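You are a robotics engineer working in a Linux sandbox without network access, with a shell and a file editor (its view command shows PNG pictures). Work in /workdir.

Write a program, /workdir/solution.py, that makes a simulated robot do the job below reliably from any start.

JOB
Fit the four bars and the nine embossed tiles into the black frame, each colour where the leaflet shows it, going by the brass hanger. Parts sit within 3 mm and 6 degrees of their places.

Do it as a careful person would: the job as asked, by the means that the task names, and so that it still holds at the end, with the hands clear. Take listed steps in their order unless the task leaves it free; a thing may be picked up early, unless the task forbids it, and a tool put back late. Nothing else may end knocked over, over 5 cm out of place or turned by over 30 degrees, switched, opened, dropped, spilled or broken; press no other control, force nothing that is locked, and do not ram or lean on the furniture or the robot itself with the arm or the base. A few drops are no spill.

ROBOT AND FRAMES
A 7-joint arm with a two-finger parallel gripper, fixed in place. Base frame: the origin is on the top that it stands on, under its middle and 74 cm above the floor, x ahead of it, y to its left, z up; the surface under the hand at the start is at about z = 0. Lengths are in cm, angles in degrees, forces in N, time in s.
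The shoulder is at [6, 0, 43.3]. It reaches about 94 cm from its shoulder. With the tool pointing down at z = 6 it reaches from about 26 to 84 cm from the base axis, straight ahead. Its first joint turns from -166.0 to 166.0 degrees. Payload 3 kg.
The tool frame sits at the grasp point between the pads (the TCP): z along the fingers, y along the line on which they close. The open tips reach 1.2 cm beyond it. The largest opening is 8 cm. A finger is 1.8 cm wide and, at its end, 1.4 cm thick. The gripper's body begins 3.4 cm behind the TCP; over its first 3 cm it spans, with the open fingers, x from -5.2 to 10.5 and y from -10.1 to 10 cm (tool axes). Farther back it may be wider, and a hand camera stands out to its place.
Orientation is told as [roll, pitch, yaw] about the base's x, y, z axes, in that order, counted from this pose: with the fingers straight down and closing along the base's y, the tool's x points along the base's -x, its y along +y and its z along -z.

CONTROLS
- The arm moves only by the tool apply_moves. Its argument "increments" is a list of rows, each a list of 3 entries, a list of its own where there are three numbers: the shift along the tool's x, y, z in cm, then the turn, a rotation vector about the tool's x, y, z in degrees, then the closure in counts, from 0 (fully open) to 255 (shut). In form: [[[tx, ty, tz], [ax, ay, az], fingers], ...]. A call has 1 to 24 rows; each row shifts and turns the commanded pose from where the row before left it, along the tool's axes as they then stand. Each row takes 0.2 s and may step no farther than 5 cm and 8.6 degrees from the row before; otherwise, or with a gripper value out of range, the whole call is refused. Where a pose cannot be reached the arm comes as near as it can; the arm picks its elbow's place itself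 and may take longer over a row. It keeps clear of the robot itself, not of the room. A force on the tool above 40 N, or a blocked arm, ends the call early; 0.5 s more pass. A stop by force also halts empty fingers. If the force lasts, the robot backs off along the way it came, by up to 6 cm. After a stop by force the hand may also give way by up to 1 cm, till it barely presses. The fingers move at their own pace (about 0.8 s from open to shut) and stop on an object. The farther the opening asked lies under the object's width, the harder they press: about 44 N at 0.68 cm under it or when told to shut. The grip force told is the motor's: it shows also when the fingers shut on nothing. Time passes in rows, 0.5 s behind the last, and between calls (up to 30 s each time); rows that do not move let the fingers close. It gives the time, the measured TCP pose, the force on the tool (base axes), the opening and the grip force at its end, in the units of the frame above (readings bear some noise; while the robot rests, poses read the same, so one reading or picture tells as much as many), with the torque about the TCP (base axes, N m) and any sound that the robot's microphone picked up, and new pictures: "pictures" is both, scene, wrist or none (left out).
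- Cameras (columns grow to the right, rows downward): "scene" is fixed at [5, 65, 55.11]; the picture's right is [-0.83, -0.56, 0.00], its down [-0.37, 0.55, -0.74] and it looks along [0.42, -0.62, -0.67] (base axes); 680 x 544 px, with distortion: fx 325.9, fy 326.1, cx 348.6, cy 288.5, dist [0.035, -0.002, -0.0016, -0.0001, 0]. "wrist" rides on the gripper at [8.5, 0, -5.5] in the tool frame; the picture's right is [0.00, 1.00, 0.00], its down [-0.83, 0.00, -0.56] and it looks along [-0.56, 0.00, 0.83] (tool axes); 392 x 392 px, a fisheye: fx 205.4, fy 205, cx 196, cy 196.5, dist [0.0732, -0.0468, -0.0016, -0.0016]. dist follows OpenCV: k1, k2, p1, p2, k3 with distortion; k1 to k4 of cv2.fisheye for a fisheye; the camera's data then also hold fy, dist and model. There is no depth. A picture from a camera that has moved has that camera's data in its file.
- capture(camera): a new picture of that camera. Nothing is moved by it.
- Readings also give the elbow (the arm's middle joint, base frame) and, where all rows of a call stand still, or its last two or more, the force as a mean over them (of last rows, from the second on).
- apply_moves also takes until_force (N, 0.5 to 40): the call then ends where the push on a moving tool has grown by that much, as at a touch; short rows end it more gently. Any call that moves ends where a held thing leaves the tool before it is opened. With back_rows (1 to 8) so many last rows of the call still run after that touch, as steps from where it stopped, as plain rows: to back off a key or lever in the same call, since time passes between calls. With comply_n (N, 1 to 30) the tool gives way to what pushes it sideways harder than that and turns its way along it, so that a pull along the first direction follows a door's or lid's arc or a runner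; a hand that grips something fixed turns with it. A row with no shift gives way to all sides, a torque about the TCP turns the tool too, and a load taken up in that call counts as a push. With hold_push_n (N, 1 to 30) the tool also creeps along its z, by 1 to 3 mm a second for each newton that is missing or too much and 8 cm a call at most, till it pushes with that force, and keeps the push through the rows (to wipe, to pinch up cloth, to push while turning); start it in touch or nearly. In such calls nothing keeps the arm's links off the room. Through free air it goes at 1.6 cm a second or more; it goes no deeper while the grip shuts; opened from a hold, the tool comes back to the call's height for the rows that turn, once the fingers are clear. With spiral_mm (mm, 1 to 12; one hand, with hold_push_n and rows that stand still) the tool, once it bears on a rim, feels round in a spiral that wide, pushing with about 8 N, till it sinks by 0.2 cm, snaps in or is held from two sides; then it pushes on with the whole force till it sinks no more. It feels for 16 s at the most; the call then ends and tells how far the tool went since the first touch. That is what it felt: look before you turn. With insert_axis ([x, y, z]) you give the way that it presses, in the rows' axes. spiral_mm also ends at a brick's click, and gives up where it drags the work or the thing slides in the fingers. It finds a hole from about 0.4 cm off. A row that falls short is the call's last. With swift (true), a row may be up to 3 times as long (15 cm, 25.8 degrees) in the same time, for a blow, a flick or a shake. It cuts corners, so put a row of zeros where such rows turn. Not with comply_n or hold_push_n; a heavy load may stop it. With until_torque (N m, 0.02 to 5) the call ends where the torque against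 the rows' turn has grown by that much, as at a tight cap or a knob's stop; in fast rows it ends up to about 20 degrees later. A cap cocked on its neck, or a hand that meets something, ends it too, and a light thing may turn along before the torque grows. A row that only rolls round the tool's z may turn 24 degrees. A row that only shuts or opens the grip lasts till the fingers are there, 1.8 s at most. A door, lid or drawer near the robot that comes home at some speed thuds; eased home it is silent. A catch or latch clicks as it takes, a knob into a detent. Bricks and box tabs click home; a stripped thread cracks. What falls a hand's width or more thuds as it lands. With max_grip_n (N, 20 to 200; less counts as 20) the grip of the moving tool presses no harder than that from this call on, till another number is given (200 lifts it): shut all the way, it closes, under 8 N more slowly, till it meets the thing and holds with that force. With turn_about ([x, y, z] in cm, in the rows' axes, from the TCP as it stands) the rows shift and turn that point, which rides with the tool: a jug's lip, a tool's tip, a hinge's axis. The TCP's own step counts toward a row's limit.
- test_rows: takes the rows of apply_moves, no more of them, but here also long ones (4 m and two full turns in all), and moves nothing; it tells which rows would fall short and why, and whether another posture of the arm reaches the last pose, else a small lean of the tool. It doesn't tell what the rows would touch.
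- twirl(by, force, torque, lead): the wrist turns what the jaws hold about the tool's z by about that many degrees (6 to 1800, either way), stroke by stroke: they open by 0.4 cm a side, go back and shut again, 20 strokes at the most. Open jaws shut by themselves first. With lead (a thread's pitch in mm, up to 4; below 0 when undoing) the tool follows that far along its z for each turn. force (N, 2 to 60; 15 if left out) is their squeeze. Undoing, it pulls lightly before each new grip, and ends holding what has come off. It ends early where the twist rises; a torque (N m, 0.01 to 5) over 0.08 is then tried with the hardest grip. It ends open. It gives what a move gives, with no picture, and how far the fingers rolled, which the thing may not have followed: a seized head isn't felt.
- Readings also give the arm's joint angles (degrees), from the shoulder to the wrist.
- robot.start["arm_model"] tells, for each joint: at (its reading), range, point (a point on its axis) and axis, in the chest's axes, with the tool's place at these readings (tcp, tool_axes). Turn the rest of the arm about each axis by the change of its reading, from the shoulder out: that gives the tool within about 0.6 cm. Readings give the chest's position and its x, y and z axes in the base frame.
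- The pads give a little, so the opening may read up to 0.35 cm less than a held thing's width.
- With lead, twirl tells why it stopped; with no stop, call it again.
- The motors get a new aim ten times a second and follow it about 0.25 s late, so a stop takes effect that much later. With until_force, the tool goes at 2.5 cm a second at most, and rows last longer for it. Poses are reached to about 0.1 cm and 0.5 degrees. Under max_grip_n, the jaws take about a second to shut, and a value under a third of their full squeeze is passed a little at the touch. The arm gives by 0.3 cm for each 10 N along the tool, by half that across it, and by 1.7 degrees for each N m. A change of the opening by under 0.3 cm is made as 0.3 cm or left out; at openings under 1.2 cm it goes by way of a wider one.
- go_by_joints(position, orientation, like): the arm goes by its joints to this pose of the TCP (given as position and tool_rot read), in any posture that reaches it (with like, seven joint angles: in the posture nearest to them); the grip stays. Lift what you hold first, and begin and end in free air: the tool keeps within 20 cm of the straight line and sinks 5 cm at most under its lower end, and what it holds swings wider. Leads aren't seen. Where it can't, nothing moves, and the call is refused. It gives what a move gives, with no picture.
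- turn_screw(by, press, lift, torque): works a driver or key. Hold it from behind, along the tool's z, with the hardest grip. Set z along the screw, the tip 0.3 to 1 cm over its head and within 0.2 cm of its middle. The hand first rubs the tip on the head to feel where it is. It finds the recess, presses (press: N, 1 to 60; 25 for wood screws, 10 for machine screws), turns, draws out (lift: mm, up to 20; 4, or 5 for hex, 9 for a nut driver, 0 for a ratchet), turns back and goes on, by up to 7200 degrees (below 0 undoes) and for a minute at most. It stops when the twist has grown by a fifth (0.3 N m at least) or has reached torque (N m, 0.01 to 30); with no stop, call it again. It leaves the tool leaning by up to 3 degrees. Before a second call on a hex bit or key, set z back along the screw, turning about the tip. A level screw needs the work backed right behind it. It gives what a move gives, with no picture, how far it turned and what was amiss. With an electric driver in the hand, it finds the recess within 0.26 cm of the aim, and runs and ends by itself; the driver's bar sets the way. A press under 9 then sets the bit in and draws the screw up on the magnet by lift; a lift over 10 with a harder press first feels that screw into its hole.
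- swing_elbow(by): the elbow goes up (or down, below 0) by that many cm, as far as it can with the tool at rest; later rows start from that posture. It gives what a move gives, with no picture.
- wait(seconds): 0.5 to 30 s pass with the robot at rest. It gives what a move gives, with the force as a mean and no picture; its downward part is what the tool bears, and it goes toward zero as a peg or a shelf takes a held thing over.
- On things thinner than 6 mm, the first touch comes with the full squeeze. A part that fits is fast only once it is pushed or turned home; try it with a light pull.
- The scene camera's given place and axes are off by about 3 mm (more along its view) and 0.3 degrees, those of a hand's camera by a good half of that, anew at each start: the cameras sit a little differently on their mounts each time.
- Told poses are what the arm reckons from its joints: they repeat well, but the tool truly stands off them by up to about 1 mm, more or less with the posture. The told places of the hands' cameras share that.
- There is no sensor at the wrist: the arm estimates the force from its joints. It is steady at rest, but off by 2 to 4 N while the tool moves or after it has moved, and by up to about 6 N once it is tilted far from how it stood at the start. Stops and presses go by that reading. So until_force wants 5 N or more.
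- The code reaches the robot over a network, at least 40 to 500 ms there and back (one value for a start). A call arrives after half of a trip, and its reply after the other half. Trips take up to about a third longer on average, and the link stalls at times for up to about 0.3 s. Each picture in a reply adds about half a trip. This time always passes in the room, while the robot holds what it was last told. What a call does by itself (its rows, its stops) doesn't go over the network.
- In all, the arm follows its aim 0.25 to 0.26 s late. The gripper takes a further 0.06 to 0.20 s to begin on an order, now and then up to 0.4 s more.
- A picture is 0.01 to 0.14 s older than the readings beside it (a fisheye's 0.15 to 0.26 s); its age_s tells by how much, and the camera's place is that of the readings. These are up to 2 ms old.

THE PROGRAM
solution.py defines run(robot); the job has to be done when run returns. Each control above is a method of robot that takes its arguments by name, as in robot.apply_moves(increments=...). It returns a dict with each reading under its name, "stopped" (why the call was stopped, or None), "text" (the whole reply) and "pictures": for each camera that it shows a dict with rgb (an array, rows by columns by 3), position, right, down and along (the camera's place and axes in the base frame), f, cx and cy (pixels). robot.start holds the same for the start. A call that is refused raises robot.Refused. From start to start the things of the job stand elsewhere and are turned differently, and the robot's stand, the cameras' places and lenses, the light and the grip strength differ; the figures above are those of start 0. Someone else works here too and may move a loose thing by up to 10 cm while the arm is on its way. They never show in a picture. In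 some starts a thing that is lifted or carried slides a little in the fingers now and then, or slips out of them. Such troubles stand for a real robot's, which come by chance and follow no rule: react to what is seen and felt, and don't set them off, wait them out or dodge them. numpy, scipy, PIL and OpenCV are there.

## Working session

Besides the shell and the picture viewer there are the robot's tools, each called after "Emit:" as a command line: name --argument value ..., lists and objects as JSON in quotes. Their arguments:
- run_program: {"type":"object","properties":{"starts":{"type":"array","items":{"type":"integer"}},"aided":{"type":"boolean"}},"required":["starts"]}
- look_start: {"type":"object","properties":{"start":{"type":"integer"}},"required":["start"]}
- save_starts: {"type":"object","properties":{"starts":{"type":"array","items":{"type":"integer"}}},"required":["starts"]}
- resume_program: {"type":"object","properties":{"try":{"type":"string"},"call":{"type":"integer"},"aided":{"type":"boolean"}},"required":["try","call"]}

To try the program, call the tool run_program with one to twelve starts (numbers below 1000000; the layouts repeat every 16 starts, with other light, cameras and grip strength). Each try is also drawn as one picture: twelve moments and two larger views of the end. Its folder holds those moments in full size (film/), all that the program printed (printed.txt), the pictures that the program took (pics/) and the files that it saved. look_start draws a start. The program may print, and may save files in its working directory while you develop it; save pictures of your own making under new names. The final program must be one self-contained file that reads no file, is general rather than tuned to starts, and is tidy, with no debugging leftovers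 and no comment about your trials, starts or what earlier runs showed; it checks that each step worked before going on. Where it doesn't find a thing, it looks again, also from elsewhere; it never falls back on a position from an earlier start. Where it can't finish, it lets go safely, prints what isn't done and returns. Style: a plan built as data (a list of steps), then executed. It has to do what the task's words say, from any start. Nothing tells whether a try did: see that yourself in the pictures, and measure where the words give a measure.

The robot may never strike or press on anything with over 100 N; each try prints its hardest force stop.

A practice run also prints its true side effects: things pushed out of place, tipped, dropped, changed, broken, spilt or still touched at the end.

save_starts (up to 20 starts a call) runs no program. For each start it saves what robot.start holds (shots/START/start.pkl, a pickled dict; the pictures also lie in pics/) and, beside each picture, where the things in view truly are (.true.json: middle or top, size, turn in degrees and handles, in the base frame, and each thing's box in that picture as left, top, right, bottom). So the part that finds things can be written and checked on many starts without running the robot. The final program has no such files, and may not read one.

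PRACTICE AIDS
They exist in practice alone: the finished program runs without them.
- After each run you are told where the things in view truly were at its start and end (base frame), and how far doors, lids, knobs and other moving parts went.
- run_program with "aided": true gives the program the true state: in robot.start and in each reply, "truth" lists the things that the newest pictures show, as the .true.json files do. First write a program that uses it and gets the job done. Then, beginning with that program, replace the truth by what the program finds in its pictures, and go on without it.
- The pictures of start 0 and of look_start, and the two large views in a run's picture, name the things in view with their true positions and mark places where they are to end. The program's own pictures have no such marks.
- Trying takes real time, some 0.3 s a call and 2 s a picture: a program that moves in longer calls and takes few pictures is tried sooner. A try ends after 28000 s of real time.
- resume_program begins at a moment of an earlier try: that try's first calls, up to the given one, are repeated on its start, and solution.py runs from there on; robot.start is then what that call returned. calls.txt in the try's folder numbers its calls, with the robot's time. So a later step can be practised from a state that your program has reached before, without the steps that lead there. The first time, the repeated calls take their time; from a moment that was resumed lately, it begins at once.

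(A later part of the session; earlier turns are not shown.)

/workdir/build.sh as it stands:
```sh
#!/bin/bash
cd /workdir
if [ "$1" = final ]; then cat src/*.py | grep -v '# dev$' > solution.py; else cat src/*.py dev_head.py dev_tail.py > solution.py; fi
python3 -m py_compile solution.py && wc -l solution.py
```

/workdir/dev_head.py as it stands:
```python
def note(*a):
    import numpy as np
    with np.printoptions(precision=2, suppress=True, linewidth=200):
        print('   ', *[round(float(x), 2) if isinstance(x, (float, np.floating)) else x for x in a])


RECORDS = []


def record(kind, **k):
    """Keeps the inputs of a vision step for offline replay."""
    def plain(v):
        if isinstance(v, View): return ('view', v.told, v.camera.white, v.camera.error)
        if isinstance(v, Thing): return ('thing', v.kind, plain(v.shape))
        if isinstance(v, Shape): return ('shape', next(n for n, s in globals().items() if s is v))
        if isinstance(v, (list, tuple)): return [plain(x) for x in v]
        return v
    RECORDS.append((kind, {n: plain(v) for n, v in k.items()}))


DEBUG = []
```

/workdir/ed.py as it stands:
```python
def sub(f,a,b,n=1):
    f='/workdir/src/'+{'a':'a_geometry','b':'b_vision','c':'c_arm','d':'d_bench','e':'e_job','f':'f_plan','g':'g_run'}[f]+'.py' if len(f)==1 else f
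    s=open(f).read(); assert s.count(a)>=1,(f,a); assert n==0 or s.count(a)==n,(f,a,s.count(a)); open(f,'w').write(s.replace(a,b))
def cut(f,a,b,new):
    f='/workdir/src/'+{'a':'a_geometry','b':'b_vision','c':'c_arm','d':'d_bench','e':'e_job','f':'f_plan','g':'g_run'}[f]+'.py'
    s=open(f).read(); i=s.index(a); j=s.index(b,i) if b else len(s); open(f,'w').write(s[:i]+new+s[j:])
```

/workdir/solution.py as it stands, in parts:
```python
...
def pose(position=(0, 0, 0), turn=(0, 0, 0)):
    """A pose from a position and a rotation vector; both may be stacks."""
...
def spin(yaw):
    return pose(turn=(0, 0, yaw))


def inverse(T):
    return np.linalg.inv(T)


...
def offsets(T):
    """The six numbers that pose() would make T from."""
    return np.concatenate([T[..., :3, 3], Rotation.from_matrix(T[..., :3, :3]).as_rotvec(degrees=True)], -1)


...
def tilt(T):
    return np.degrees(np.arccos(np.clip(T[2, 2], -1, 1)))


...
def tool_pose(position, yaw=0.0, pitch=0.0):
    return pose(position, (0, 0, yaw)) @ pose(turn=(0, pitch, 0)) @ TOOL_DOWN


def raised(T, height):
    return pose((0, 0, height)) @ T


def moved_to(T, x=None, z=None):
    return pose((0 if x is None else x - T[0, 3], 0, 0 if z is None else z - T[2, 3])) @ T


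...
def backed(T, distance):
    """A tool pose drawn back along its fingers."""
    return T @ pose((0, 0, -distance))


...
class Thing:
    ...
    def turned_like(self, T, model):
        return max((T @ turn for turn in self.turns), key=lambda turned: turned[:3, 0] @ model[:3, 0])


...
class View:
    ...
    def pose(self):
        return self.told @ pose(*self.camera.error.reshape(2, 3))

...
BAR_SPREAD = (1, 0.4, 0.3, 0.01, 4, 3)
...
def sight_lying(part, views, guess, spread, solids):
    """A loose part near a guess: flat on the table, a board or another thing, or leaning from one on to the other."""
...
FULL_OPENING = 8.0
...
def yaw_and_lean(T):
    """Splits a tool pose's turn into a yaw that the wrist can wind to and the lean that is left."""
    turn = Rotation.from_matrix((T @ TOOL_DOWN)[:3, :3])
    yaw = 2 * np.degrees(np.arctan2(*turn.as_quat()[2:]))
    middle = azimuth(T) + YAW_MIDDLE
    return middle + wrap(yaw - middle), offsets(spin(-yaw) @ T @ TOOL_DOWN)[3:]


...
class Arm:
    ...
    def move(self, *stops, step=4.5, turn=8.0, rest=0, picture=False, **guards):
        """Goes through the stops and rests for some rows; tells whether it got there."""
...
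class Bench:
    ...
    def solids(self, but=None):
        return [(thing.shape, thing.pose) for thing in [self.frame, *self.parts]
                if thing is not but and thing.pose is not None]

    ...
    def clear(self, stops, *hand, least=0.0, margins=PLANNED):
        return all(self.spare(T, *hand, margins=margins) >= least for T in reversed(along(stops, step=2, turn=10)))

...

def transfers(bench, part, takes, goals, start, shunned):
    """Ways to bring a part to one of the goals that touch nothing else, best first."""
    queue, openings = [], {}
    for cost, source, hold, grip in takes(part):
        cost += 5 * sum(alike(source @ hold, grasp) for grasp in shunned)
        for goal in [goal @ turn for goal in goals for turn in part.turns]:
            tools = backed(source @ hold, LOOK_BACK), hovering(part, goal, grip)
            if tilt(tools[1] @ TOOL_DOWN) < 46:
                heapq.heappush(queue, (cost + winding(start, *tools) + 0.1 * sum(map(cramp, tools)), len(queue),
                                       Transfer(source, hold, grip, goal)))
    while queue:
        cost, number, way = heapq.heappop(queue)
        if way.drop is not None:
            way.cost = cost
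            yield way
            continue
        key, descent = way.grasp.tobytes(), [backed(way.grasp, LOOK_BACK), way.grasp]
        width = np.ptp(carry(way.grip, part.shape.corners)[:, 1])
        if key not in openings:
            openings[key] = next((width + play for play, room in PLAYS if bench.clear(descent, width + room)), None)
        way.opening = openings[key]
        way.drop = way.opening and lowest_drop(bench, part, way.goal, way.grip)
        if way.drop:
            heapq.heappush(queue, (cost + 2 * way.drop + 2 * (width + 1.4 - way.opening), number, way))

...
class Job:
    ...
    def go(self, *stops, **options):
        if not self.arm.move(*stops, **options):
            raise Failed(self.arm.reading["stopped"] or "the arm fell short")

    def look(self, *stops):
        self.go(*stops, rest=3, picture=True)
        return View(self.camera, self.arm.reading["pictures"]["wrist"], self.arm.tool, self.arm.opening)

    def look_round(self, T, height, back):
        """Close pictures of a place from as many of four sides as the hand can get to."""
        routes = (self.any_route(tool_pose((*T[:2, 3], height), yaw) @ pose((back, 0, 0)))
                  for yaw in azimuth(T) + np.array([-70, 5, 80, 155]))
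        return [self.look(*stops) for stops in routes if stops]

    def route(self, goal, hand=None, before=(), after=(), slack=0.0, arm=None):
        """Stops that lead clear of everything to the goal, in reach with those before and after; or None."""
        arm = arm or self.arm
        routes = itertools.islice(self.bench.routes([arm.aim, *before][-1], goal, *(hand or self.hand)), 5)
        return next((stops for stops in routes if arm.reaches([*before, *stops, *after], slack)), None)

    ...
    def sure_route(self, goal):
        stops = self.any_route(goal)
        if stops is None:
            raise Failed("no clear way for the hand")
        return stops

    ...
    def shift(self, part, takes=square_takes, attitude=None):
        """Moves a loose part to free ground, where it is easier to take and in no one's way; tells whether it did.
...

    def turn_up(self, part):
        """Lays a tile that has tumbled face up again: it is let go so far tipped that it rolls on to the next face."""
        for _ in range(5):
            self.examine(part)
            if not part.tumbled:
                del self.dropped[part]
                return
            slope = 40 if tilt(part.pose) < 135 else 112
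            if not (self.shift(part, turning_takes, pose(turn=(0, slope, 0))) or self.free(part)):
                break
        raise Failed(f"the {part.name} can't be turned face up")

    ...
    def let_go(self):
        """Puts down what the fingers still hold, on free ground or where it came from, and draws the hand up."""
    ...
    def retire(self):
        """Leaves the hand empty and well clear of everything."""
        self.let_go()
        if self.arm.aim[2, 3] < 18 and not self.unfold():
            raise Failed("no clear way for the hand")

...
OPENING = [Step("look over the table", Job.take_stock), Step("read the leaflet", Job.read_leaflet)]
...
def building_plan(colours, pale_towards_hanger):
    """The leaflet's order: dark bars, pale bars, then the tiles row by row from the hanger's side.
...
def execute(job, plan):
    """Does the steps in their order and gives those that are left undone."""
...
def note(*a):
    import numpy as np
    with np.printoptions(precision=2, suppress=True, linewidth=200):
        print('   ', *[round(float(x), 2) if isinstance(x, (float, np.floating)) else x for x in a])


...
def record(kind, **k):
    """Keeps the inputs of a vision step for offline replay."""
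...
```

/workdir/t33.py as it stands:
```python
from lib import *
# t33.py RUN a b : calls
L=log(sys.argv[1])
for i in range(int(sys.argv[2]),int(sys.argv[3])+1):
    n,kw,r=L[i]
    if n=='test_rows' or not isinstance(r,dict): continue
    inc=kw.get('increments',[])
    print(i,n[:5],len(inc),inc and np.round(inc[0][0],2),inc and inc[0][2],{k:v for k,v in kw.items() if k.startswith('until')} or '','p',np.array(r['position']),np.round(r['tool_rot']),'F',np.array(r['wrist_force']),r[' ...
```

View /workdir/m.png

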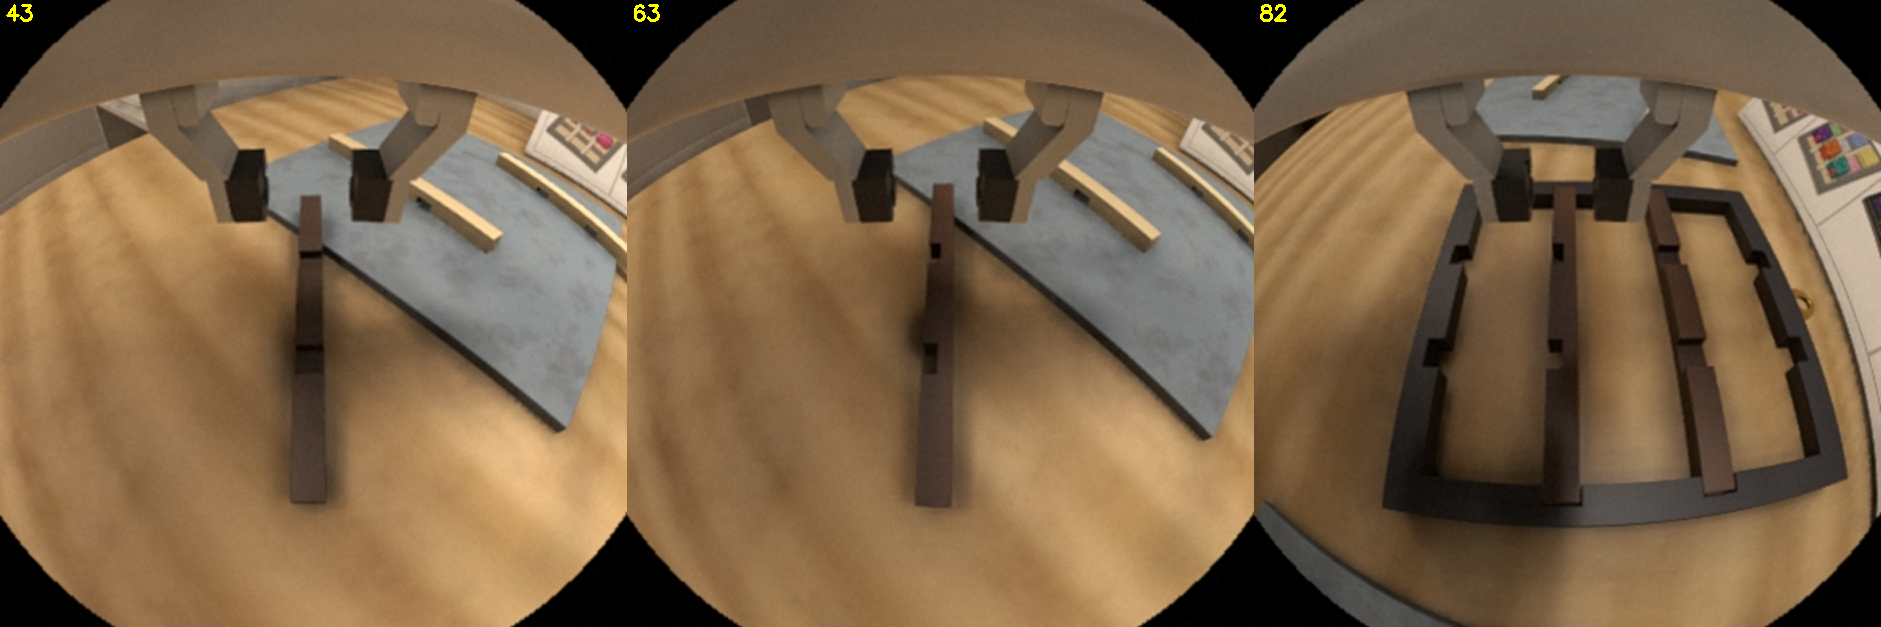

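```bash
cd /workdir && cat > /tmp/e8.py <<'E'
from ed import *
sub('d','''def transfers(''','''def rolling(bar, side, turn, bite=0.35):
    """Tool poses that put an edge of the shut fingers on a level bar's top and draw it over to one side."""
    pivot = bar.pose @ spin(90 * side) @ pose((0.6, 0, -0.6))
    hand = pose(turn=(0, -10, 0)) @ pose((0.9, 0, 0)) @ backed(tool_pose((0, 0, 0), turn), 1.2)
    return [pivot @ pose(turn=(0, angle, 0)) @ pose((-bite, 0, 1.2), (0, -angle, 0)) @ hand for angle in range(0, 71, 10)]


def transfers(''')
sub('e','''    def turn_up(self, part):''','''    def roll(self, bar, side, bite=0.35):
        """Rolls a bar on to its next face with a fingertip; tells whether there was room for that."""
        arm = self.arm
        for turn in (0, 180):
            arc = rolling(bar, side, turn, bite)
            stops = (tilt(bar.pose) < 1.5 and self.bench.clear([raised(arc[0], 4), *arc], 0, bar)
                     and self.route(raised(arc[0], 4), after=arc, slack=0.5))
            if stops:
                arm.asked = 0
                self.go(*stops, raised(arc[0], 0.8), rest=3)
                arm.move(raised(arc[0], -0.4), step=0.1, until_force=5)
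                lower = arm.aim[2, 3] - arc[0][2, 3] - 0.05
                note("  rolling", lower, np.array(arm.reading["wrist_force"]))  # dev
                arm.move(*[raised(T, lower) for T in arc[1:]], step=0.12, until_force=15)
                note("  rolled", np.array(arm.reading["wrist_force"]), arm.reading["stopped"])  # dev
                self.go(raised(arm.aim, 4), step=1)
                return True
        return False

    def turn_up(self, part):''')
E
python3 /tmp/e8.py && cat > dev_roll.py <<'E'


# dev: roll bars and record look-rounds
def _run(robot):
    job = Job(robot); execute(job, OPENING); b = job.bench
    execute(job, building_plan(*job.layout)[:1])
    rng = np.random.default_rng(int(abs(robot.start['position'][1]) * 100))
    def truth(part):
        c = [t for t in job.arm.reading.get('truth', []) if t['name'].startswith(part.kind)]
        return min(c, key=lambda t: np.linalg.norm(t['centre'] - part.pose[:3, 3]))
    def round_(part, state):
        job.arm.asked = FULL_OPENING
        views = job.look_round(moved_to(part.pose, x=max(part.pose[0, 3], 31)), 9, 2)
        t = truth(part); old = part.pose
        rough = part.turned_like(pose(t['centre'], (0, 0, t['yaw'])), old)
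        part.pose = sight_lying(part, views, rough, np.array(BAR_SPREAD) * .5, b.solids(part)).pose
        note('ROUND', part.kind, len(views), offsets(inverse(old) @ part.pose), 'tilt', t['tilt'], 'err', part.pose[:3, 3] - t['centre'])
        return views, t
    for part in [p for p in b.parts[:4] if p.slot is None]:
        try:
            job.shift(part); state = 0
            views, t = round_(part, state); last = t['tilt']; side = int(rng.choice([-1, 1]))
            record('bar', views=views, part=part, guess=part.pose, solids=b.solids(part), state=0)
            for k in range(5):
                bite = float(rng.choice([0.2, 0.35, 0.5]))
                ok = job.roll(part, side, bite); note('ROLL', part.kind, side, bite, ok)
                if not ok: job.shift(part)
                views, t = round_(part, state)
                if abs(t['tilt'] - last) > 45: state += side
                last = t['tilt']
                record('bar', views=views, part=part, guess=part.pose, solids=b.solids(part), state=state)
        except Failed as e:
            print('Trouble', part.kind, e); job.let_go()
    job.retire()
E
./build.sh && cat dev_roll.py >> solution.py && python3 -m py_compile solution.py
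```

```text
1851 solution.py
```

Emit:
run_program --starts '[2]' --aided true

```text
start 2: the program ran to its end; ended at 677 s after 341 calls; force stops 0; side effects: none; picture: runs/025_start2/film.png
truly, at the start (base frame, cm): tile frame middle [33.4, 30.8, 0.9], turned -82.0 degrees; dark bar middle [13.0, 60.2, 1.1], turned -133.0 degrees; dark bar middle [31.4, 59.8, 1.4], turned -90.0 degrees; pale bar middle [25.6, 64.3, 1.4], turned 81.0 degrees; pale bar middle [35.9, 53.4, 1.4], turned 75.0 degrees; purple embossed tile middle [27.4, 3.1, 1.9], turned -53.0 degrees; orange embossed tile middle [42.0, -5.8, 1.7], turned 3.0 degrees; teal embossed tile middle [21.1, 6.2, 1.9], turned -98.0 degrees; green embossed tile middle [20.1, -1.4, 1.9], turned -98.0 degrees; silver embossed tile middle [41.6, 13.9, 1.9], turned -63.0 degrees; pink embossed tile middle [22.1, 13.7, 1.9], turned -98.0 degrees; red embossed tile middle [39.8, 2.0, 1.9], turned -127.0 degrees; blue embossed tile middle [30.2, 14.6, 1.9], turned 131.0 degrees; yellow embossed tile middle [26.4, -5.0, 1.9], turned 89.0 degrees; tile panel leaflet middle [56.3, 40.1, 13.3], turned -89.0 degrees; inked tile board middle [29.5, 4.0, 0.4], turned -98.0 degrees
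truly, at the end (base frame, cm): tile frame middle [33.5, 31.0, 0.9], turned -83.0 degrees; dark bar middle [34.0, 45.8, 0.6], turned -180.0 degrees; dark bar middle [35.6, 31.2, 1.2], turned -83.0 degrees; pale bar middle [34.1, 2.1, 1.4], turned 90.0 degrees; pale bar middle [32.0, 64.2, 1.4], turned 90.0 degrees; purple embossed tile middle [27.4, 3.1, 1.9], turned -53.0 degrees; orange embossed tile middle [42.0, -5.8, 1.7], turned 2.0 degrees; teal embossed tile middle [21.1, 6.2, 1.9], turned -98.0 degrees; green embossed tile middle [20.1, -1.4, 1.9], turned -98.0 degrees; silver embossed tile middle [41.6, 13.9, 1.9], turned -63.0 degrees; pink embossed tile middle [22.1, 13.7, 1.9], turned -98.0 degrees; red embossed tile middle [39.8, 2.0, 1.9], turned -127.0 degrees; blue embossed tile middle [30.2, 14.6, 1.9], turned 131.0 degrees; yellow embossed tile middle [26.4, -5.0, 1.9], turned 89.0 degrees; inked tile board middle [29.5, 4.0, 0.4], turned -98.0 degrees; craft foil roll middle [63.0, -18.0, 7.5], turned 90.0 degrees
  18     unfolded 0 0 [36. 60. 16. -0. -0. 90.] [ 63.  42.   0.  98.  -1.  40. -26.]
  40     staging pale bar square_takes
 139     staging dark bar square_takes
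 238     staging pale bar square_takes
 341     unfolded 0 0 [ 38.   2.  19.  -0.  -0. 159.] [   4.   -3.    0.  170.    1.   13. -156.]
```

```bash
cd /workdir && grep -E 'ROUND|ROLL|roll|Trouble|CRASH' runs/025_start2/notes.txt | sed 's/  */ /g' | cut -c1-130
```

```text
 64 ROUND pale 4 [ 0.02 -0.07 0.02 -0. -0.1 0.1 ] tilt 0 err [ 0.11 -0.01 0.02]
 69 rolling -0.01 [-1.1 0.6 -0.3]
 70 rolled [-2.3 -0.1 0. ] None
 71 ROLL pale -1 0.5 True
 79 ROUND pale 4 [ 0.05 -0.03 0.01 0. -0. 0.01] tilt 0 err [0.04 0.04 0.03]
 84 rolling -0.03 [-0.6 0. 2. ]
 85 rolled [-1.1 1.2 -0.5] None
 86 ROLL pale -1 0.5 True
 94 ROUND pale 4 [-0.09 -0.05 -0. 0. -0. 0.01] tilt 0 err [0.09 0.04 0.03]
 99 rolling -0.02 [-0.7 0.3 0.5]
 100 rolled [-1.5 1.1 -0.1] None
 101 ROLL pale -1 0.2 True
 109 ROUND pale 4 [ 0.04 -0.01 0.01 -0. -0. 0.02] tilt 0 err [ 0.1 -0.02 0.04]
 114 rolling -0.03 [0.1 0.5 1. ]
 115 rolled [-1.7 0.7 0.4] None
 116 ROLL pale -1 0.35 True
 124 ROUND pale 4 [-0.01 -0.01 0. 0. 0. -0.01] tilt 0 err [0.11 0.07 0.05]
 129 rolling -0.06 [-1.1 1.3 0.3]
 130 rolled [-1.4 1.3 -0.1] None
 131 ROLL pale -1 0.35 True
 139 ROUND pale 4 [ 0.04 -0.03 -0.01 0. 0. 0. ] tilt 0 err [0.04 0.01 0.04]
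 163 ROUND dark 4 [-0.04 0.01 -0.52 0.1 0.2 -0.15] tilt 0 err [ 0.08 -0. 0. ]
 166 rolling -0.04 [ 0.8 -0.5 1.3]
 167 rolled [0.3 1.6 0.5] None
 168 ROLL dark 1 0.2 True
 178 ROUND dark 4 [-0.01 0.01 0.02 0. -0. 0.02] tilt 0 err [ 0.09 -0.01 0.02]
 181 rolling -0.09 [-1.2 -1. 4.7]
 182 rolled [0.5 2.1 0.8] None
 183 ROLL dark 1 0.35 True
 193 ROUND dark 4 [0.01 0.03 0. 0. 0. 0.03] tilt 0 err [0.08 0.06 0.03]
 196 rolling -0.1 [ 0.9 -0.5 0.5]
 197 rolled [0.2 1.6 0.2] None
 198 ROLL dark 1 0.5 True
 208 ROUND dark 4 [-0.05 -0. -0.02 -0. -0. -0.02] tilt 0 err [0.13 0.07 0.01]
 211 rolling -0.06 [0.1 0.2 0.9]
 212 rolled [0.5 2.2 0. ] None
 213 ROLL dark 1 0.5 True
 223 ROUND dark 4 [-0.03 0. 0.02 0. 0. -0.03] tilt 0 err [0.15 0.07 0.02]
 226 rolling -0.07 [ 0.6 0.5 -0.1]
 227 rolled [0.7 1.2 0.2] None
 228 ROLL dark 1 0.5 True
 238 ROUND dark 4 [-0.05 0.16 -0.01 -0. 0. 0.07] tilt 0 err [0.11 0. 0.01]
 264 ROUND pale 4 [ 0. -0.06 0.09 0.1 -0.4 -0.13] tilt 0 err [ 0.16 -0.01 0. ]
 267 rolling -0.05 [2.1 0.7 0. ]
 268 rolled [ 2.6 0.2 -0.5] None
 269 ROLL pale 1 0.5 True
 279 ROUND pale 4 [ 0.07 0.05 0. 0. -0. -0.01] tilt 0 err [ 0.11 -0.04 0.01]
 282 rolling -0.03 [ 1.4 -0.4 0.6]
 283 rolled [ 0.3 -0.9 -0.1] None
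 284 ROLL pale 1 0.2 True
 294 ROUND pale 4 [ 0.01 0. -0.01 0. 0. 0. ] tilt 0 err [ 0.11 -0.03 -0. ]
 297 rolling -0.04 [0. 1. 1.3]
 298 rolled [1.7 0.3 0. ] None
 299 ROLL pale 1 0.2 True
 309 ROUND pale 4 [ 0. -0.11 0.02 -0. -0. -0.03] tilt 0 err [ 0.12 -0.03 0.02]
 312 rolling -0.07 [1. 0.9 0.9]
 313 rolled [ 1.5 0.7 -0.4] None
 314 ROLL pale 1 0.2 True
 324 ROUND pale 4 [ 0.02 0.03 -0.01 0. -0. 0.05] tilt 0 err [ 0.09 -0. 0.01]
 327 rolling -0.06 [ 0.6 -0.5 0.7]
 328 rolled [ 1.6 -0.4 -0.4] None
 329 ROLL pale 1 0.2 True
 339 ROUND pale 4 [-0.04 -0.01 0.02 -0. 0. -0.04] tilt 0 err [ 0.1 -0.04 0.02]
```

```bash
cd /workdir && python3 t33.py 025_start2 179 183; cat > /tmp/e9.py <<'E'
from ed import *
sub('e','def roll(self, bar, side, bite=0.35):','def roll(self, bar, side, bite=0.35, press=0.25):')
sub('e','arc[0][2, 3] - 0.05','arc[0][2, 3] - press')
sub('e','step=0.12, until_force=15)','step=0.12, until_force=20)')
sub('dev_roll.py','''ok = job.roll(part, side, bite); note('ROLL', part.kind, side, bite, ok)''','''press = float(rng.choice([0.2, 0.3, 0.4])); ok = job.roll(part, side, bite, press); note('ROLL', part.kind, side, bite, press, ok)''')
sub('dev_roll.py','''if p.slot is None]:''','''if p.slot is None][:2]:''')
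E
python3 /tmp/e9.py; ./build.sh && cat dev_roll.py >> solution.py
```

```text
180 apply 13 [-0.28  0.09  0.27] 255  p [34.04 45.02  3.34] [  0. -10. -90.] F [ 0.3  0.  -0.6] 0.0 [  38.   49.   19.  115.  -40.   32. -182.] 
181 apply 12 [ 0.02 -0.    0.1 ] 255 {'until_force': 5} p [34.02 45.13  2.52] [  0. -10. -90.] F [-1.2 -1.   4.7] 0.0 [  38.   50.   18.  114.  -40.   32. -182.] stopped in row 10:
182 apply 15 [-0.09 -0.01  0.02] 255 {'until_force': 15} p [33.96 43.72  2.03] [  0. -10. -90.] F [0.5 2.1 0.8] 0.0 [  37.   50.   17.  116.  -42.   30. -181.] 
183 apply 5 [-0.14  0.   -0.79] 255  p [34.   43.61  6.02] [  0. -10. -90.] F [ 1.2 -0.5 -1.5] 0.0 [  35.   44.   20.  120.  -40.   33. -183.] 
1851 solution.py
```

Emit:
run_program --starts '[2]' --aided true

```text
start 2: the program ran to its end; ended at 485 s after 240 calls; force stops 0; side effects: none; picture: runs/026_start2/film.png
truly, at the start (base frame, cm): tile frame middle [33.4, 30.8, 0.9], turned -82.0 degrees; dark bar middle [13.0, 60.2, 1.1], turned -133.0 degrees; dark bar middle [31.4, 59.8, 1.4], turned -90.0 degrees; pale bar middle [25.6, 64.3, 1.4], turned 81.0 degrees; pale bar middle [35.9, 53.4, 1.4], turned 75.0 degrees; purple embossed tile middle [27.4, 3.1, 1.9], turned -53.0 degrees; orange embossed tile middle [42.0, -5.8, 1.7], turned 3.0 degrees; teal embossed tile middle [21.1, 6.2, 1.9], turned -98.0 degrees; green embossed tile middle [20.1, -1.4, 1.9], turned -98.0 degrees; silver embossed tile middle [41.6, 13.9, 1.9], turned -63.0 degrees; pink embossed tile middle [22.1, 13.7, 1.9], turned -98.0 degrees; red embossed tile middle [39.8, 2.0, 1.9], turned -127.0 degrees; blue embossed tile middle [30.2, 14.6, 1.9], turned 131.0 degrees; yellow embossed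 tile middle [26.4, -5.0, 1.9], turned 89.0 degrees; tile panel leaflet middle [56.3, 40.1, 13.3], turned -89.0 degrees; inked tile board middle [29.5, 4.0, 0.4], turned -98.0 degrees
truly, at the end (base frame, cm): tile frame middle [33.6, 31.0, 0.9], turned -83.0 degrees; dark bar middle [34.3, 46.3, 0.6], turned 175.0 degrees; dark bar middle [35.6, 31.3, 1.2], turned -83.0 degrees; pale bar middle [25.6, 64.5, 1.4], turned 81.0 degrees; pale bar middle [31.1, 58.4, 1.4], turned 90.0 degrees; purple embossed tile middle [27.4, 3.1, 1.9], turned -53.0 degrees; orange embossed tile middle [42.0, -5.8, 1.7], turned 3.0 degrees; teal embossed tile middle [21.1, 6.2, 1.9], turned -98.0 degrees; green embossed tile middle [20.1, -1.4, 1.9], turned -98.0 degrees; silver embossed tile middle [41.6, 13.9, 1.9], turned -63.0 degrees; pink embossed tile middle [22.1, 13.7, 1.9], turned -98.0 degrees; red embossed tile middle [39.8, 2.0, 1.9], turned -127.0 degrees; blue embossed tile middle [30.2, 14.6, 1.9], turned 131.0 degrees; yellow embossed tile middle [26.4, -5.0, 1.9], turned 89.0 degrees; tile panel leaflet middle [56.3, 40.1, 13.3], turned -89.0 degrees; frame bar board middle [29.9, 61.0, 0.4], turned -90.0 degrees
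  18     unfolded 0 0 [36. 60. 16. -0.  0. 90.] [ 64.  42.  -0.  98.   0.  40. -26.]
  40     staging pale bar square_takes
 139     staging dark bar square_takes
 240     unfolded 0 0 [  38.   47.   19.    0.    0. -180.] [  56.   26.    0.  123.   -0.   31. -124.]
```

```bash
cd /workdir && grep -E 'ROUND|ROLL|roll|Trouble|CRASH' runs/026_start2/notes.txt | sed 's/  */ /g; s/ err.*//' | cut -c1-130
```

```text
 64 ROUND pale 4 [ 0.06 -0.08 0.05 -0.2 0.2 -0.04] tilt 0
 69 rolling -0.38 [-0.2 2. 1. ]
 70 rolled [-1.6 0.4 -0.4] None
 71 ROLL pale -1 0.5 0.4 True
 79 ROUND pale 4 [ 0.06 -0.71 0. -0. 0. 0.03] tilt 90
 84 rolling -0.28 [-0.6 0.8 1.2]
 85 rolled [-0.5 0.3 -0.1] None
 86 ROLL pale -1 0.2 0.3 True
 94 ROUND pale 4 [ 0.06 0.16 -0.01 0. -0. 0. ] tilt 90
 99 rolling -0.37 [-0.4 1. 0. ]
 100 rolled [-1.6 0.7 -0.1] None
 101 ROLL pale -1 0.35 0.4 True
 109 ROUND pale 4 [0.08 0.13 0.01 0. 0. 0.05] tilt 90
 114 rolling -0.27 [-1.4 0.9 0. ]
 115 rolled [-0.9 -0.4 0. ] None
 116 ROLL pale -1 0.2 0.3 True
 124 ROUND pale 4 [-0. -0.74 -0.02 0. -0. -0.24] tilt 180
 129 rolling -0.35 [-0.4 0.3 1.4]
 130 rolled [-1.7 -0.1 0.4] None
 131 ROLL pale -1 0.5 0.4 True
 139 ROUND pale 4 [ 0.08 0.07 0.03 -0. 0. 0.03] tilt 180
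 163 ROUND dark 4 [-0.12 0.03 -0.48 0.2 0.11 -2.68] tilt 0
 166 rolling -0.43 [ 0.4 -0.3 0.5]
 167 rolled [0.7 1.4 1. ] None
 168 ROLL dark 1 0.5 0.4 True
 178 ROUND dark 4 [-0.02 -0.13 -0. -0. 0. 0.05] tilt 0
 181 rolling -0.23 [ 0.5 -0.5 0.5]
 182 rolled [ 0.2 1.4 -0.3] None
 183 ROLL dark 1 0.2 0.2 True
 193 ROUND dark 4 [-0.01 -0.21 -0. 0. -0. -0.98] tilt 0
 196 rolling -0.22 [ 0.8 -0.2 0.3]
 197 rolled [ 0.9 0.3 -0.3] None
 198 ROLL dark 1 0.2 0.2 True
 208 ROUND dark 4 [-0.13 -0.25 0.01 -0. 0. 0.27] tilt 0
 211 rolling -0.42 [0.4 0.3 1.1]
 212 rolled [ 1.4 1.6 -0.7] None
 213 ROLL dark 1 0.35 0.4 True
 223 ROUND dark 4 [-0.05 0.37 -0. -0. -0. -1.81] tilt 90
 226 rolling -0.32 [0.8 0.2 1.7]
 227 rolled [1.3 1.5 0. ] None
 228 ROLL dark 1 0.5 0.3 True
 238 ROUND dark 4 [-0.05 -0.21 -0.01 0. 0. -0.04] tilt 90
```

```bash
cd /workdir && cat > dev_roll2.py <<'E'


# dev: roll trials with truth
def _run(robot):
    job = Job(robot); execute(job, OPENING); b = job.bench; arm = job.arm
    rng = np.random.default_rng(1)
    def truth(part):
        c = [t for t in arm.reading.get('truth', []) if t['name'].startswith(part.kind)]
        return min(c, key=lambda t: np.linalg.norm(t['centre'] - part.pose[:3, 3]))
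    part = min((p for p in b.parts[:4] if p.kind == 'pale'), key=lambda p: abs(p.pose[0, 3] - 35))
    job.shift(part); arm.asked = 0
    for k, (bite, press, lean) in enumerate(itertools.product((0.35, 0.6, 0.85), (0.25, 0.5), (10, 30))):
        side = (-1, 1)[k % 2]
        def arc_(turn):
            pivot = part.pose @ spin(90 * side) @ pose((0.6, 0, -0.6))
            hand = pose(turn=(0, -lean, 0)) @ pose((0.9, 0, 0)) @ backed(tool_pose((0, 0, 0), turn), 1.2)
            return [pivot @ pose(turn=(0, a, 0)) @ pose((-bite, 0, 1.2), (0, -a, 0)) @ hand for a in range(0, 91, 10)]
        turn = min((0, 180), key=lambda t: abs(yaw_and_lean(arc_(t)[0])[0] - 90))
        job.look(*job.sure_route(raised(arc_(turn)[0], 4))); t = truth(part)
        part.pose = part.turned_like(pose(t['centre'], (0, 0, t['yaw'])), part.pose); arc = arc_(turn); p0 = part.pose
        job.go(raised(arc[0], 0.8), rest=3); arm.move(raised(arc[0], -0.4), step=0.1, until_force=5)
        lower = arm.aim[2, 3] - arc[0][2, 3] - press; out = [t['tilt']]
        for group in (arc[0:1], arc[1:3], arc[3:5], arc[5:7], arc[7:9], arc[9:]):
            arm.move(*[raised(T, lower) for T in group], step=0.12); job.look(); t = truth(part)
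            out.append((t['tilt'], round(side * float((inverse(p0) @ np.r_[t['centre'], 1])[1]), 1), round(arm.reading['wrist_force'][2])))
        job.look(raised(arm.aim, 4)); t = truth(part); part.pose = part.turned_like(pose(t['centre'], (0, 0, t['yaw'])), part.pose)
        note('TRIAL', bite, press, lean, round(lower + press, 2), *out, t['tilt'])
    job.retire()
E
./build.sh && cat dev_roll2.py >> solution.py
```

```text
1851 solution.py
```

Emit:
run_program --starts '[2]' --aided true

```text
start 2: the program ran to its end; ended at 90 s after 34 calls; force stops 0; side effects: none; picture: runs/027_start2/film.png
truly, at the start (base frame, cm): tile frame middle [33.4, 30.8, 0.9], turned -82.0 degrees; dark bar middle [13.0, 60.2, 1.1], turned -133.0 degrees; dark bar middle [31.4, 59.8, 1.4], turned -90.0 degrees; pale bar middle [25.6, 64.3, 1.4], turned 81.0 degrees; pale bar middle [35.9, 53.4, 1.4], turned 75.0 degrees; purple embossed tile middle [27.4, 3.1, 1.9], turned -53.0 degrees; orange embossed tile middle [42.0, -5.8, 1.7], turned 3.0 degrees; teal embossed tile middle [21.1, 6.2, 1.9], turned -98.0 degrees; green embossed tile middle [20.1, -1.4, 1.9], turned -98.0 degrees; silver embossed tile middle [41.6, 13.9, 1.9], turned -63.0 degrees; pink embossed tile middle [22.1, 13.7, 1.9], turned -98.0 degrees; red embossed tile middle [39.8, 2.0, 1.9], turned -127.0 degrees; blue embossed tile middle [30.2, 14.6, 1.9], turned 131.0 degrees; yellow embossed tile middle [26.4, -5.0, 1.9], turned 89.0 degrees; tile panel leaflet middle [56.3, 40.1, 13.3], turned -89.0 degrees; inked tile board middle [29.5, 4.0, 0.4], turned -98.0 degrees
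truly, at the end (base frame, cm): tile frame middle [33.4, 30.8, 0.9], turned -82.0 degrees; dark bar middle [13.0, 60.2, 1.1], turned -133.0 degrees; dark bar middle [31.4, 59.8, 1.4], turned -90.0 degrees; pale bar middle [25.6, 64.3, 1.4], turned 81.0 degrees; pale bar middle [33.8, 2.0, 1.4], turned 90.0 degrees; purple embossed tile middle [27.4, 3.1, 1.9], turned -53.0 degrees; orange embossed tile middle [42.0, -5.8, 1.7], turned 3.0 degrees; teal embossed tile middle [21.1, 6.2, 1.9], turned -98.0 degrees; green embossed tile middle [20.1, -1.4, 1.9], turned -98.0 degrees; silver embossed tile middle [41.6, 13.9, 1.9], turned -63.0 degrees; pink embossed tile middle [22.1, 13.7, 1.9], turned -98.0 degrees; red embossed tile middle [39.8, 2.0, 1.9], turned -127.0 degrees; blue embossed tile middle [30.2, 14.6, 1.9], turned 131.0 degrees; yellow embossed tile middle [26.4, -5.0, 1.9], turned 89.0 degrees; inked tile board middle [29.5, 4.0, 0.4], turned -98.0 degrees; craft foil roll middle [63.0, -18.0, 7.5], turned 90.0 degrees
  17     staging pale bar square_takes
  18     unfolded 0 0 [36. 54. 16. -0. -0. 76.] [ 61.  35.  -0. 113.   0.  32. -15.]
  34     unfolded 0 0 [38.  2. 19.  0. -0. 90.] [  7.  -3.  -4. 170.  -0.  13. -86.]
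  34 CRASH Traceback (most recent call last):
  File "solution.py", line 1846, in run
    _run(log)
    ~~~~^^^^^
  File "solution.py", line 1870, in _run
    job.look(*job.sure_route(raised(arc_(turn)[0], 4))); t = truth(part)
              ~~~~~~~~~~~~~~^^^^^^^^^^^^^^^^^^^^^^^^^^
  File "solution.py", line 1226, in sure_route
    raise Failed("no clear way for the hand")
<run_path>.Failed: no clear way for the hand
```

```bash
cd /workdir && grep -E 'TRIAL|Trouble|CRASH' runs/027_start2/notes.txt | sed 's/  */ /g; s/, /,/g' | cut -c1-150
```

```text
 34 CRASH Traceback (most recent call last):
```

```bash
cd /workdir && sed -i 's/key=lambda p: abs(p.pose\[0, 3\] - 35))/key=lambda p: abs(p.pose[0, 3] - 25)); execute(job, building_plan(*job.layout)[:1])/' dev_roll2.py && ./build.sh && cat dev_roll2.py >> solution.py
```

```text
1851 solution.py
```

Emit:
run_program --starts '[2]' --aided true

```text
start 2: the program ran to its end; ended at 457 s after 268 calls; force stops 4, the hardest at 45 N; side effects: none; picture: runs/028_start2/film.png
truly, at the start (base frame, cm): tile frame middle [33.4, 30.8, 0.9], turned -82.0 degrees; dark bar middle [13.0, 60.2, 1.1], turned -133.0 degrees; dark bar middle [31.4, 59.8, 1.4], turned -90.0 degrees; pale bar middle [25.6, 64.3, 1.4], turned 81.0 degrees; pale bar middle [35.9, 53.4, 1.4], turned 75.0 degrees; purple embossed tile middle [27.4, 3.1, 1.9], turned -53.0 degrees; orange embossed tile middle [42.0, -5.8, 1.7], turned 3.0 degrees; teal embossed tile middle [21.1, 6.2, 1.9], turned -98.0 degrees; green embossed tile middle [20.1, -1.4, 1.9], turned -98.0 degrees; silver embossed tile middle [41.6, 13.9, 1.9], turned -63.0 degrees; pink embossed tile middle [22.1, 13.7, 1.9], turned -98.0 degrees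; red embossed tile middle [39.8, 2.0, 1.9], turned -127.0 degrees; blue embossed tile middle [30.2, 14.6, 1.9], turned 131.0 degrees; yellow embossed tile middle [26.4, -5.0, 1.9], turned 89.0 degrees; tile panel leaflet middle [56.3, 40.1, 13.3], turned -89.0 degrees; inked tile board middle [29.5, 4.0, 0.4], turned -98.0 degrees
truly, at the end (base frame, cm): tile frame middle [33.7, 31.1, 0.9], turned -82.0 degrees; dark bar middle [12.8, 60.4, 1.1], turned -132.0 degrees; dark bar middle [35.7, 31.3, 1.2], turned -82.0 degrees; pale bar middle [31.7, 58.3, 1.4], turned 91.0 degrees; pale bar middle [36.1, 53.8, 1.4], turned 76.0 degrees; purple embossed tile middle [27.4, 3.1, 1.9], turned -53.0 degrees; orange embossed tile middle [42.0, -5.8, 1.7], turned 3.0 degrees; teal embossed tile middle [21.1, 6.2, 1.9], turned -98.0 degrees; green embossed tile middle [20.1, -1.4, 1.9], turned -98.0 degrees; silver embossed tile middle [41.6, 13.9, 1.9], turned -63.0 degrees; pink embossed tile middle [22.1, 13.7, 1.9], turned -98.0 degrees; red embossed tile middle [39.8, 2.0, 1.9], turned -127.0 degrees; blue embossed tile middle [30.2, 14.6, 1.9], turned 131.0 degrees; yellow embossed tile middle [26.4, -5.0, 1.9], turned 89.0 degrees; frame bar board middle [30.1, 61.2, 0.4], turned -90.0 degrees; tile panel leaflet middle [56.3, 40.1, 13.3], turned -89.0 degrees
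  18     unfolded 0 0 [36. 60. 16. -0.  0. 90.] [ 64.  42.  -0.  98.  -0.  40. -26.]
  40     staging pale bar square_takes
 268     unfolded 0 0 [38. 58. 19. -0. -0.  1.] [ 61.  39.  -0. 100.   0.  42.  61.]
```

```bash
cd /workdir && grep -E 'TRIAL|Trouble|CRASH' runs/028_start2/notes.txt | sed 's/  */ /g; s/, /,/g' | cut -c1-150
```

```text
 73 TRIAL 0.35 0.25 10 0.04 0 (0,-0.0,5) (29,0.3,7) (90,-0.3,0) (90,-0.3,0) (90,-0.3,0) (90,-0.3,1) 90
 92 TRIAL 0.35 0.25 30 -0.05 90 (90,0.0,5) (90,0.0,0) (90,0.0,-1) (90,0.0,0) (90,0.0,-1) (90,0.0,0) 90
 111 TRIAL 0.35 0.5 10 0.04 90 (90,0.1,11) (124,0.5,17) (90,-0.4,8) (90,-0.1,-1) (90,-0.1,0) (90,-0.1,6) 90
 129 TRIAL 0.35 0.5 30 -0.06 90 (90,0.0,14) (90,0.0,21) (90,-0.1,4) (90,-0.1,-1) (90,-0.1,0) (90,-0.1,2) 90
 147 TRIAL 0.6 0.25 10 0.06 90 (90,0.0,7) (90,0.3,8) (90,0.9,7) (90,1.2,11) (90,1.5,23) (90,1.5,5) 90
 164 TRIAL 0.6 0.25 30 0.01 90 (90,0.0,4) (76,0.1,8) (90,-0.1,-2) (90,-0.1,-1) (90,-0.1,-1) (90,-0.1,0) 90
 181 TRIAL 0.6 0.5 10 0.03 90 (90,0.0,11) (90,0.0,20) (90,-0.1,3) (90,-0.1,-1) (90,-0.1,0) (90,-0.1,0) 90
 198 TRIAL 0.6 0.5 30 0.01 90 (90,0.0,14) (90,0.0,19) (90,-0.1,0) (90,-0.1,-2) (90,-0.1,-1) (90,-0.1,0) 90
 215 TRIAL 0.85 0.25 10 0.03 90 (90,-0.0,5) (90,0.3,6) (90,1.1,5) (90,1.5,7) (90,1.9,14) (90,1.9,24) 90
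 232 TRIAL 0.85 0.25 30 0.01 90 (90,0.0,8) (90,0.3,5) (90,1.0,3) (90,1.5,3) (90,1.6,10) (90,1.7,21) 90
 249 TRIAL 0.85 0.5 10 0.04 90 (90,0.0,12) (90,0.2,17) (90,0.9,17) (90,1.4,23) (90,1.6,4) (90,1.8,19) 90
 266 TRIAL 0.85 0.5 30 0.0 90 (90,0.0,12) (90,0.0,14) (90,0.7,17) (90,1.3,22) (90,1.5,33) (90,1.6,3) 90
```

```bash
cd /workdir; ls; wc -l src/*.py; cat build.sh
```

```text
__pycache__
b1.py
b10.py
b11.py
b12.py
b13.py
b14.py
b15.py
b16.py
b17.py
b18.py
b19.py
b2.py
b20.py
b21.py
b22.py
b23.py
b24.py
b3.py
b4.py
b5.py
b6.py
b7.py
b8.py
b9.py
base.py
both.sh
build.sh
cam.py
dev_drop.py
dev_head.py
dev_roll.py
dev_roll2.py
dev_tail.py
dev_toss.py
dev_tumble.py
ed.py
ev.sh
ev2.sh
exp.py
kin.py
lg.py
lib.py
m.png
m2.png
meas.py
ml.py
mont.py
nn.sh
o1.txt
o2.txt
pics
replay.py
runs
shots
solution.py
src
src_v12
src_v14
src_v15
src_v18
src_v22
start0
t1.py
t10.py
t11.py
t12.py
t13.py
t14.py
t15.py
t16.py
t17.py
t18.py
t19.py
t2.py
t20.py
t21.py
t3.py
t30.py
t31.py
t32.py
t33.py
t34.py
t35.py
t36.py
t37.py
t38.py
t39.py
t4.py
t40.py
t41.py
t42.py
t43.py
t5.py
t6.py
t6dbg.py
t7.py
t8.py
t9.py
v
  214 src/a_geometry.py
  462 src/b_vision.py
  216 src/c_arm.py
  282 src/d_bench.py
  552 src/e_job.py
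   26 src/f_plan.py
   46 src/g_run.py
 1798 total
#!/bin/bash
cd /workdir
if [ "$1" = final ]; then cat src/*.py | grep -v '# dev$' > solution.py; else cat src/*.py dev_head.py dev_tail.py > solution.py; fi
python3 -m py_compile solution.py && wc -l solution.py
```

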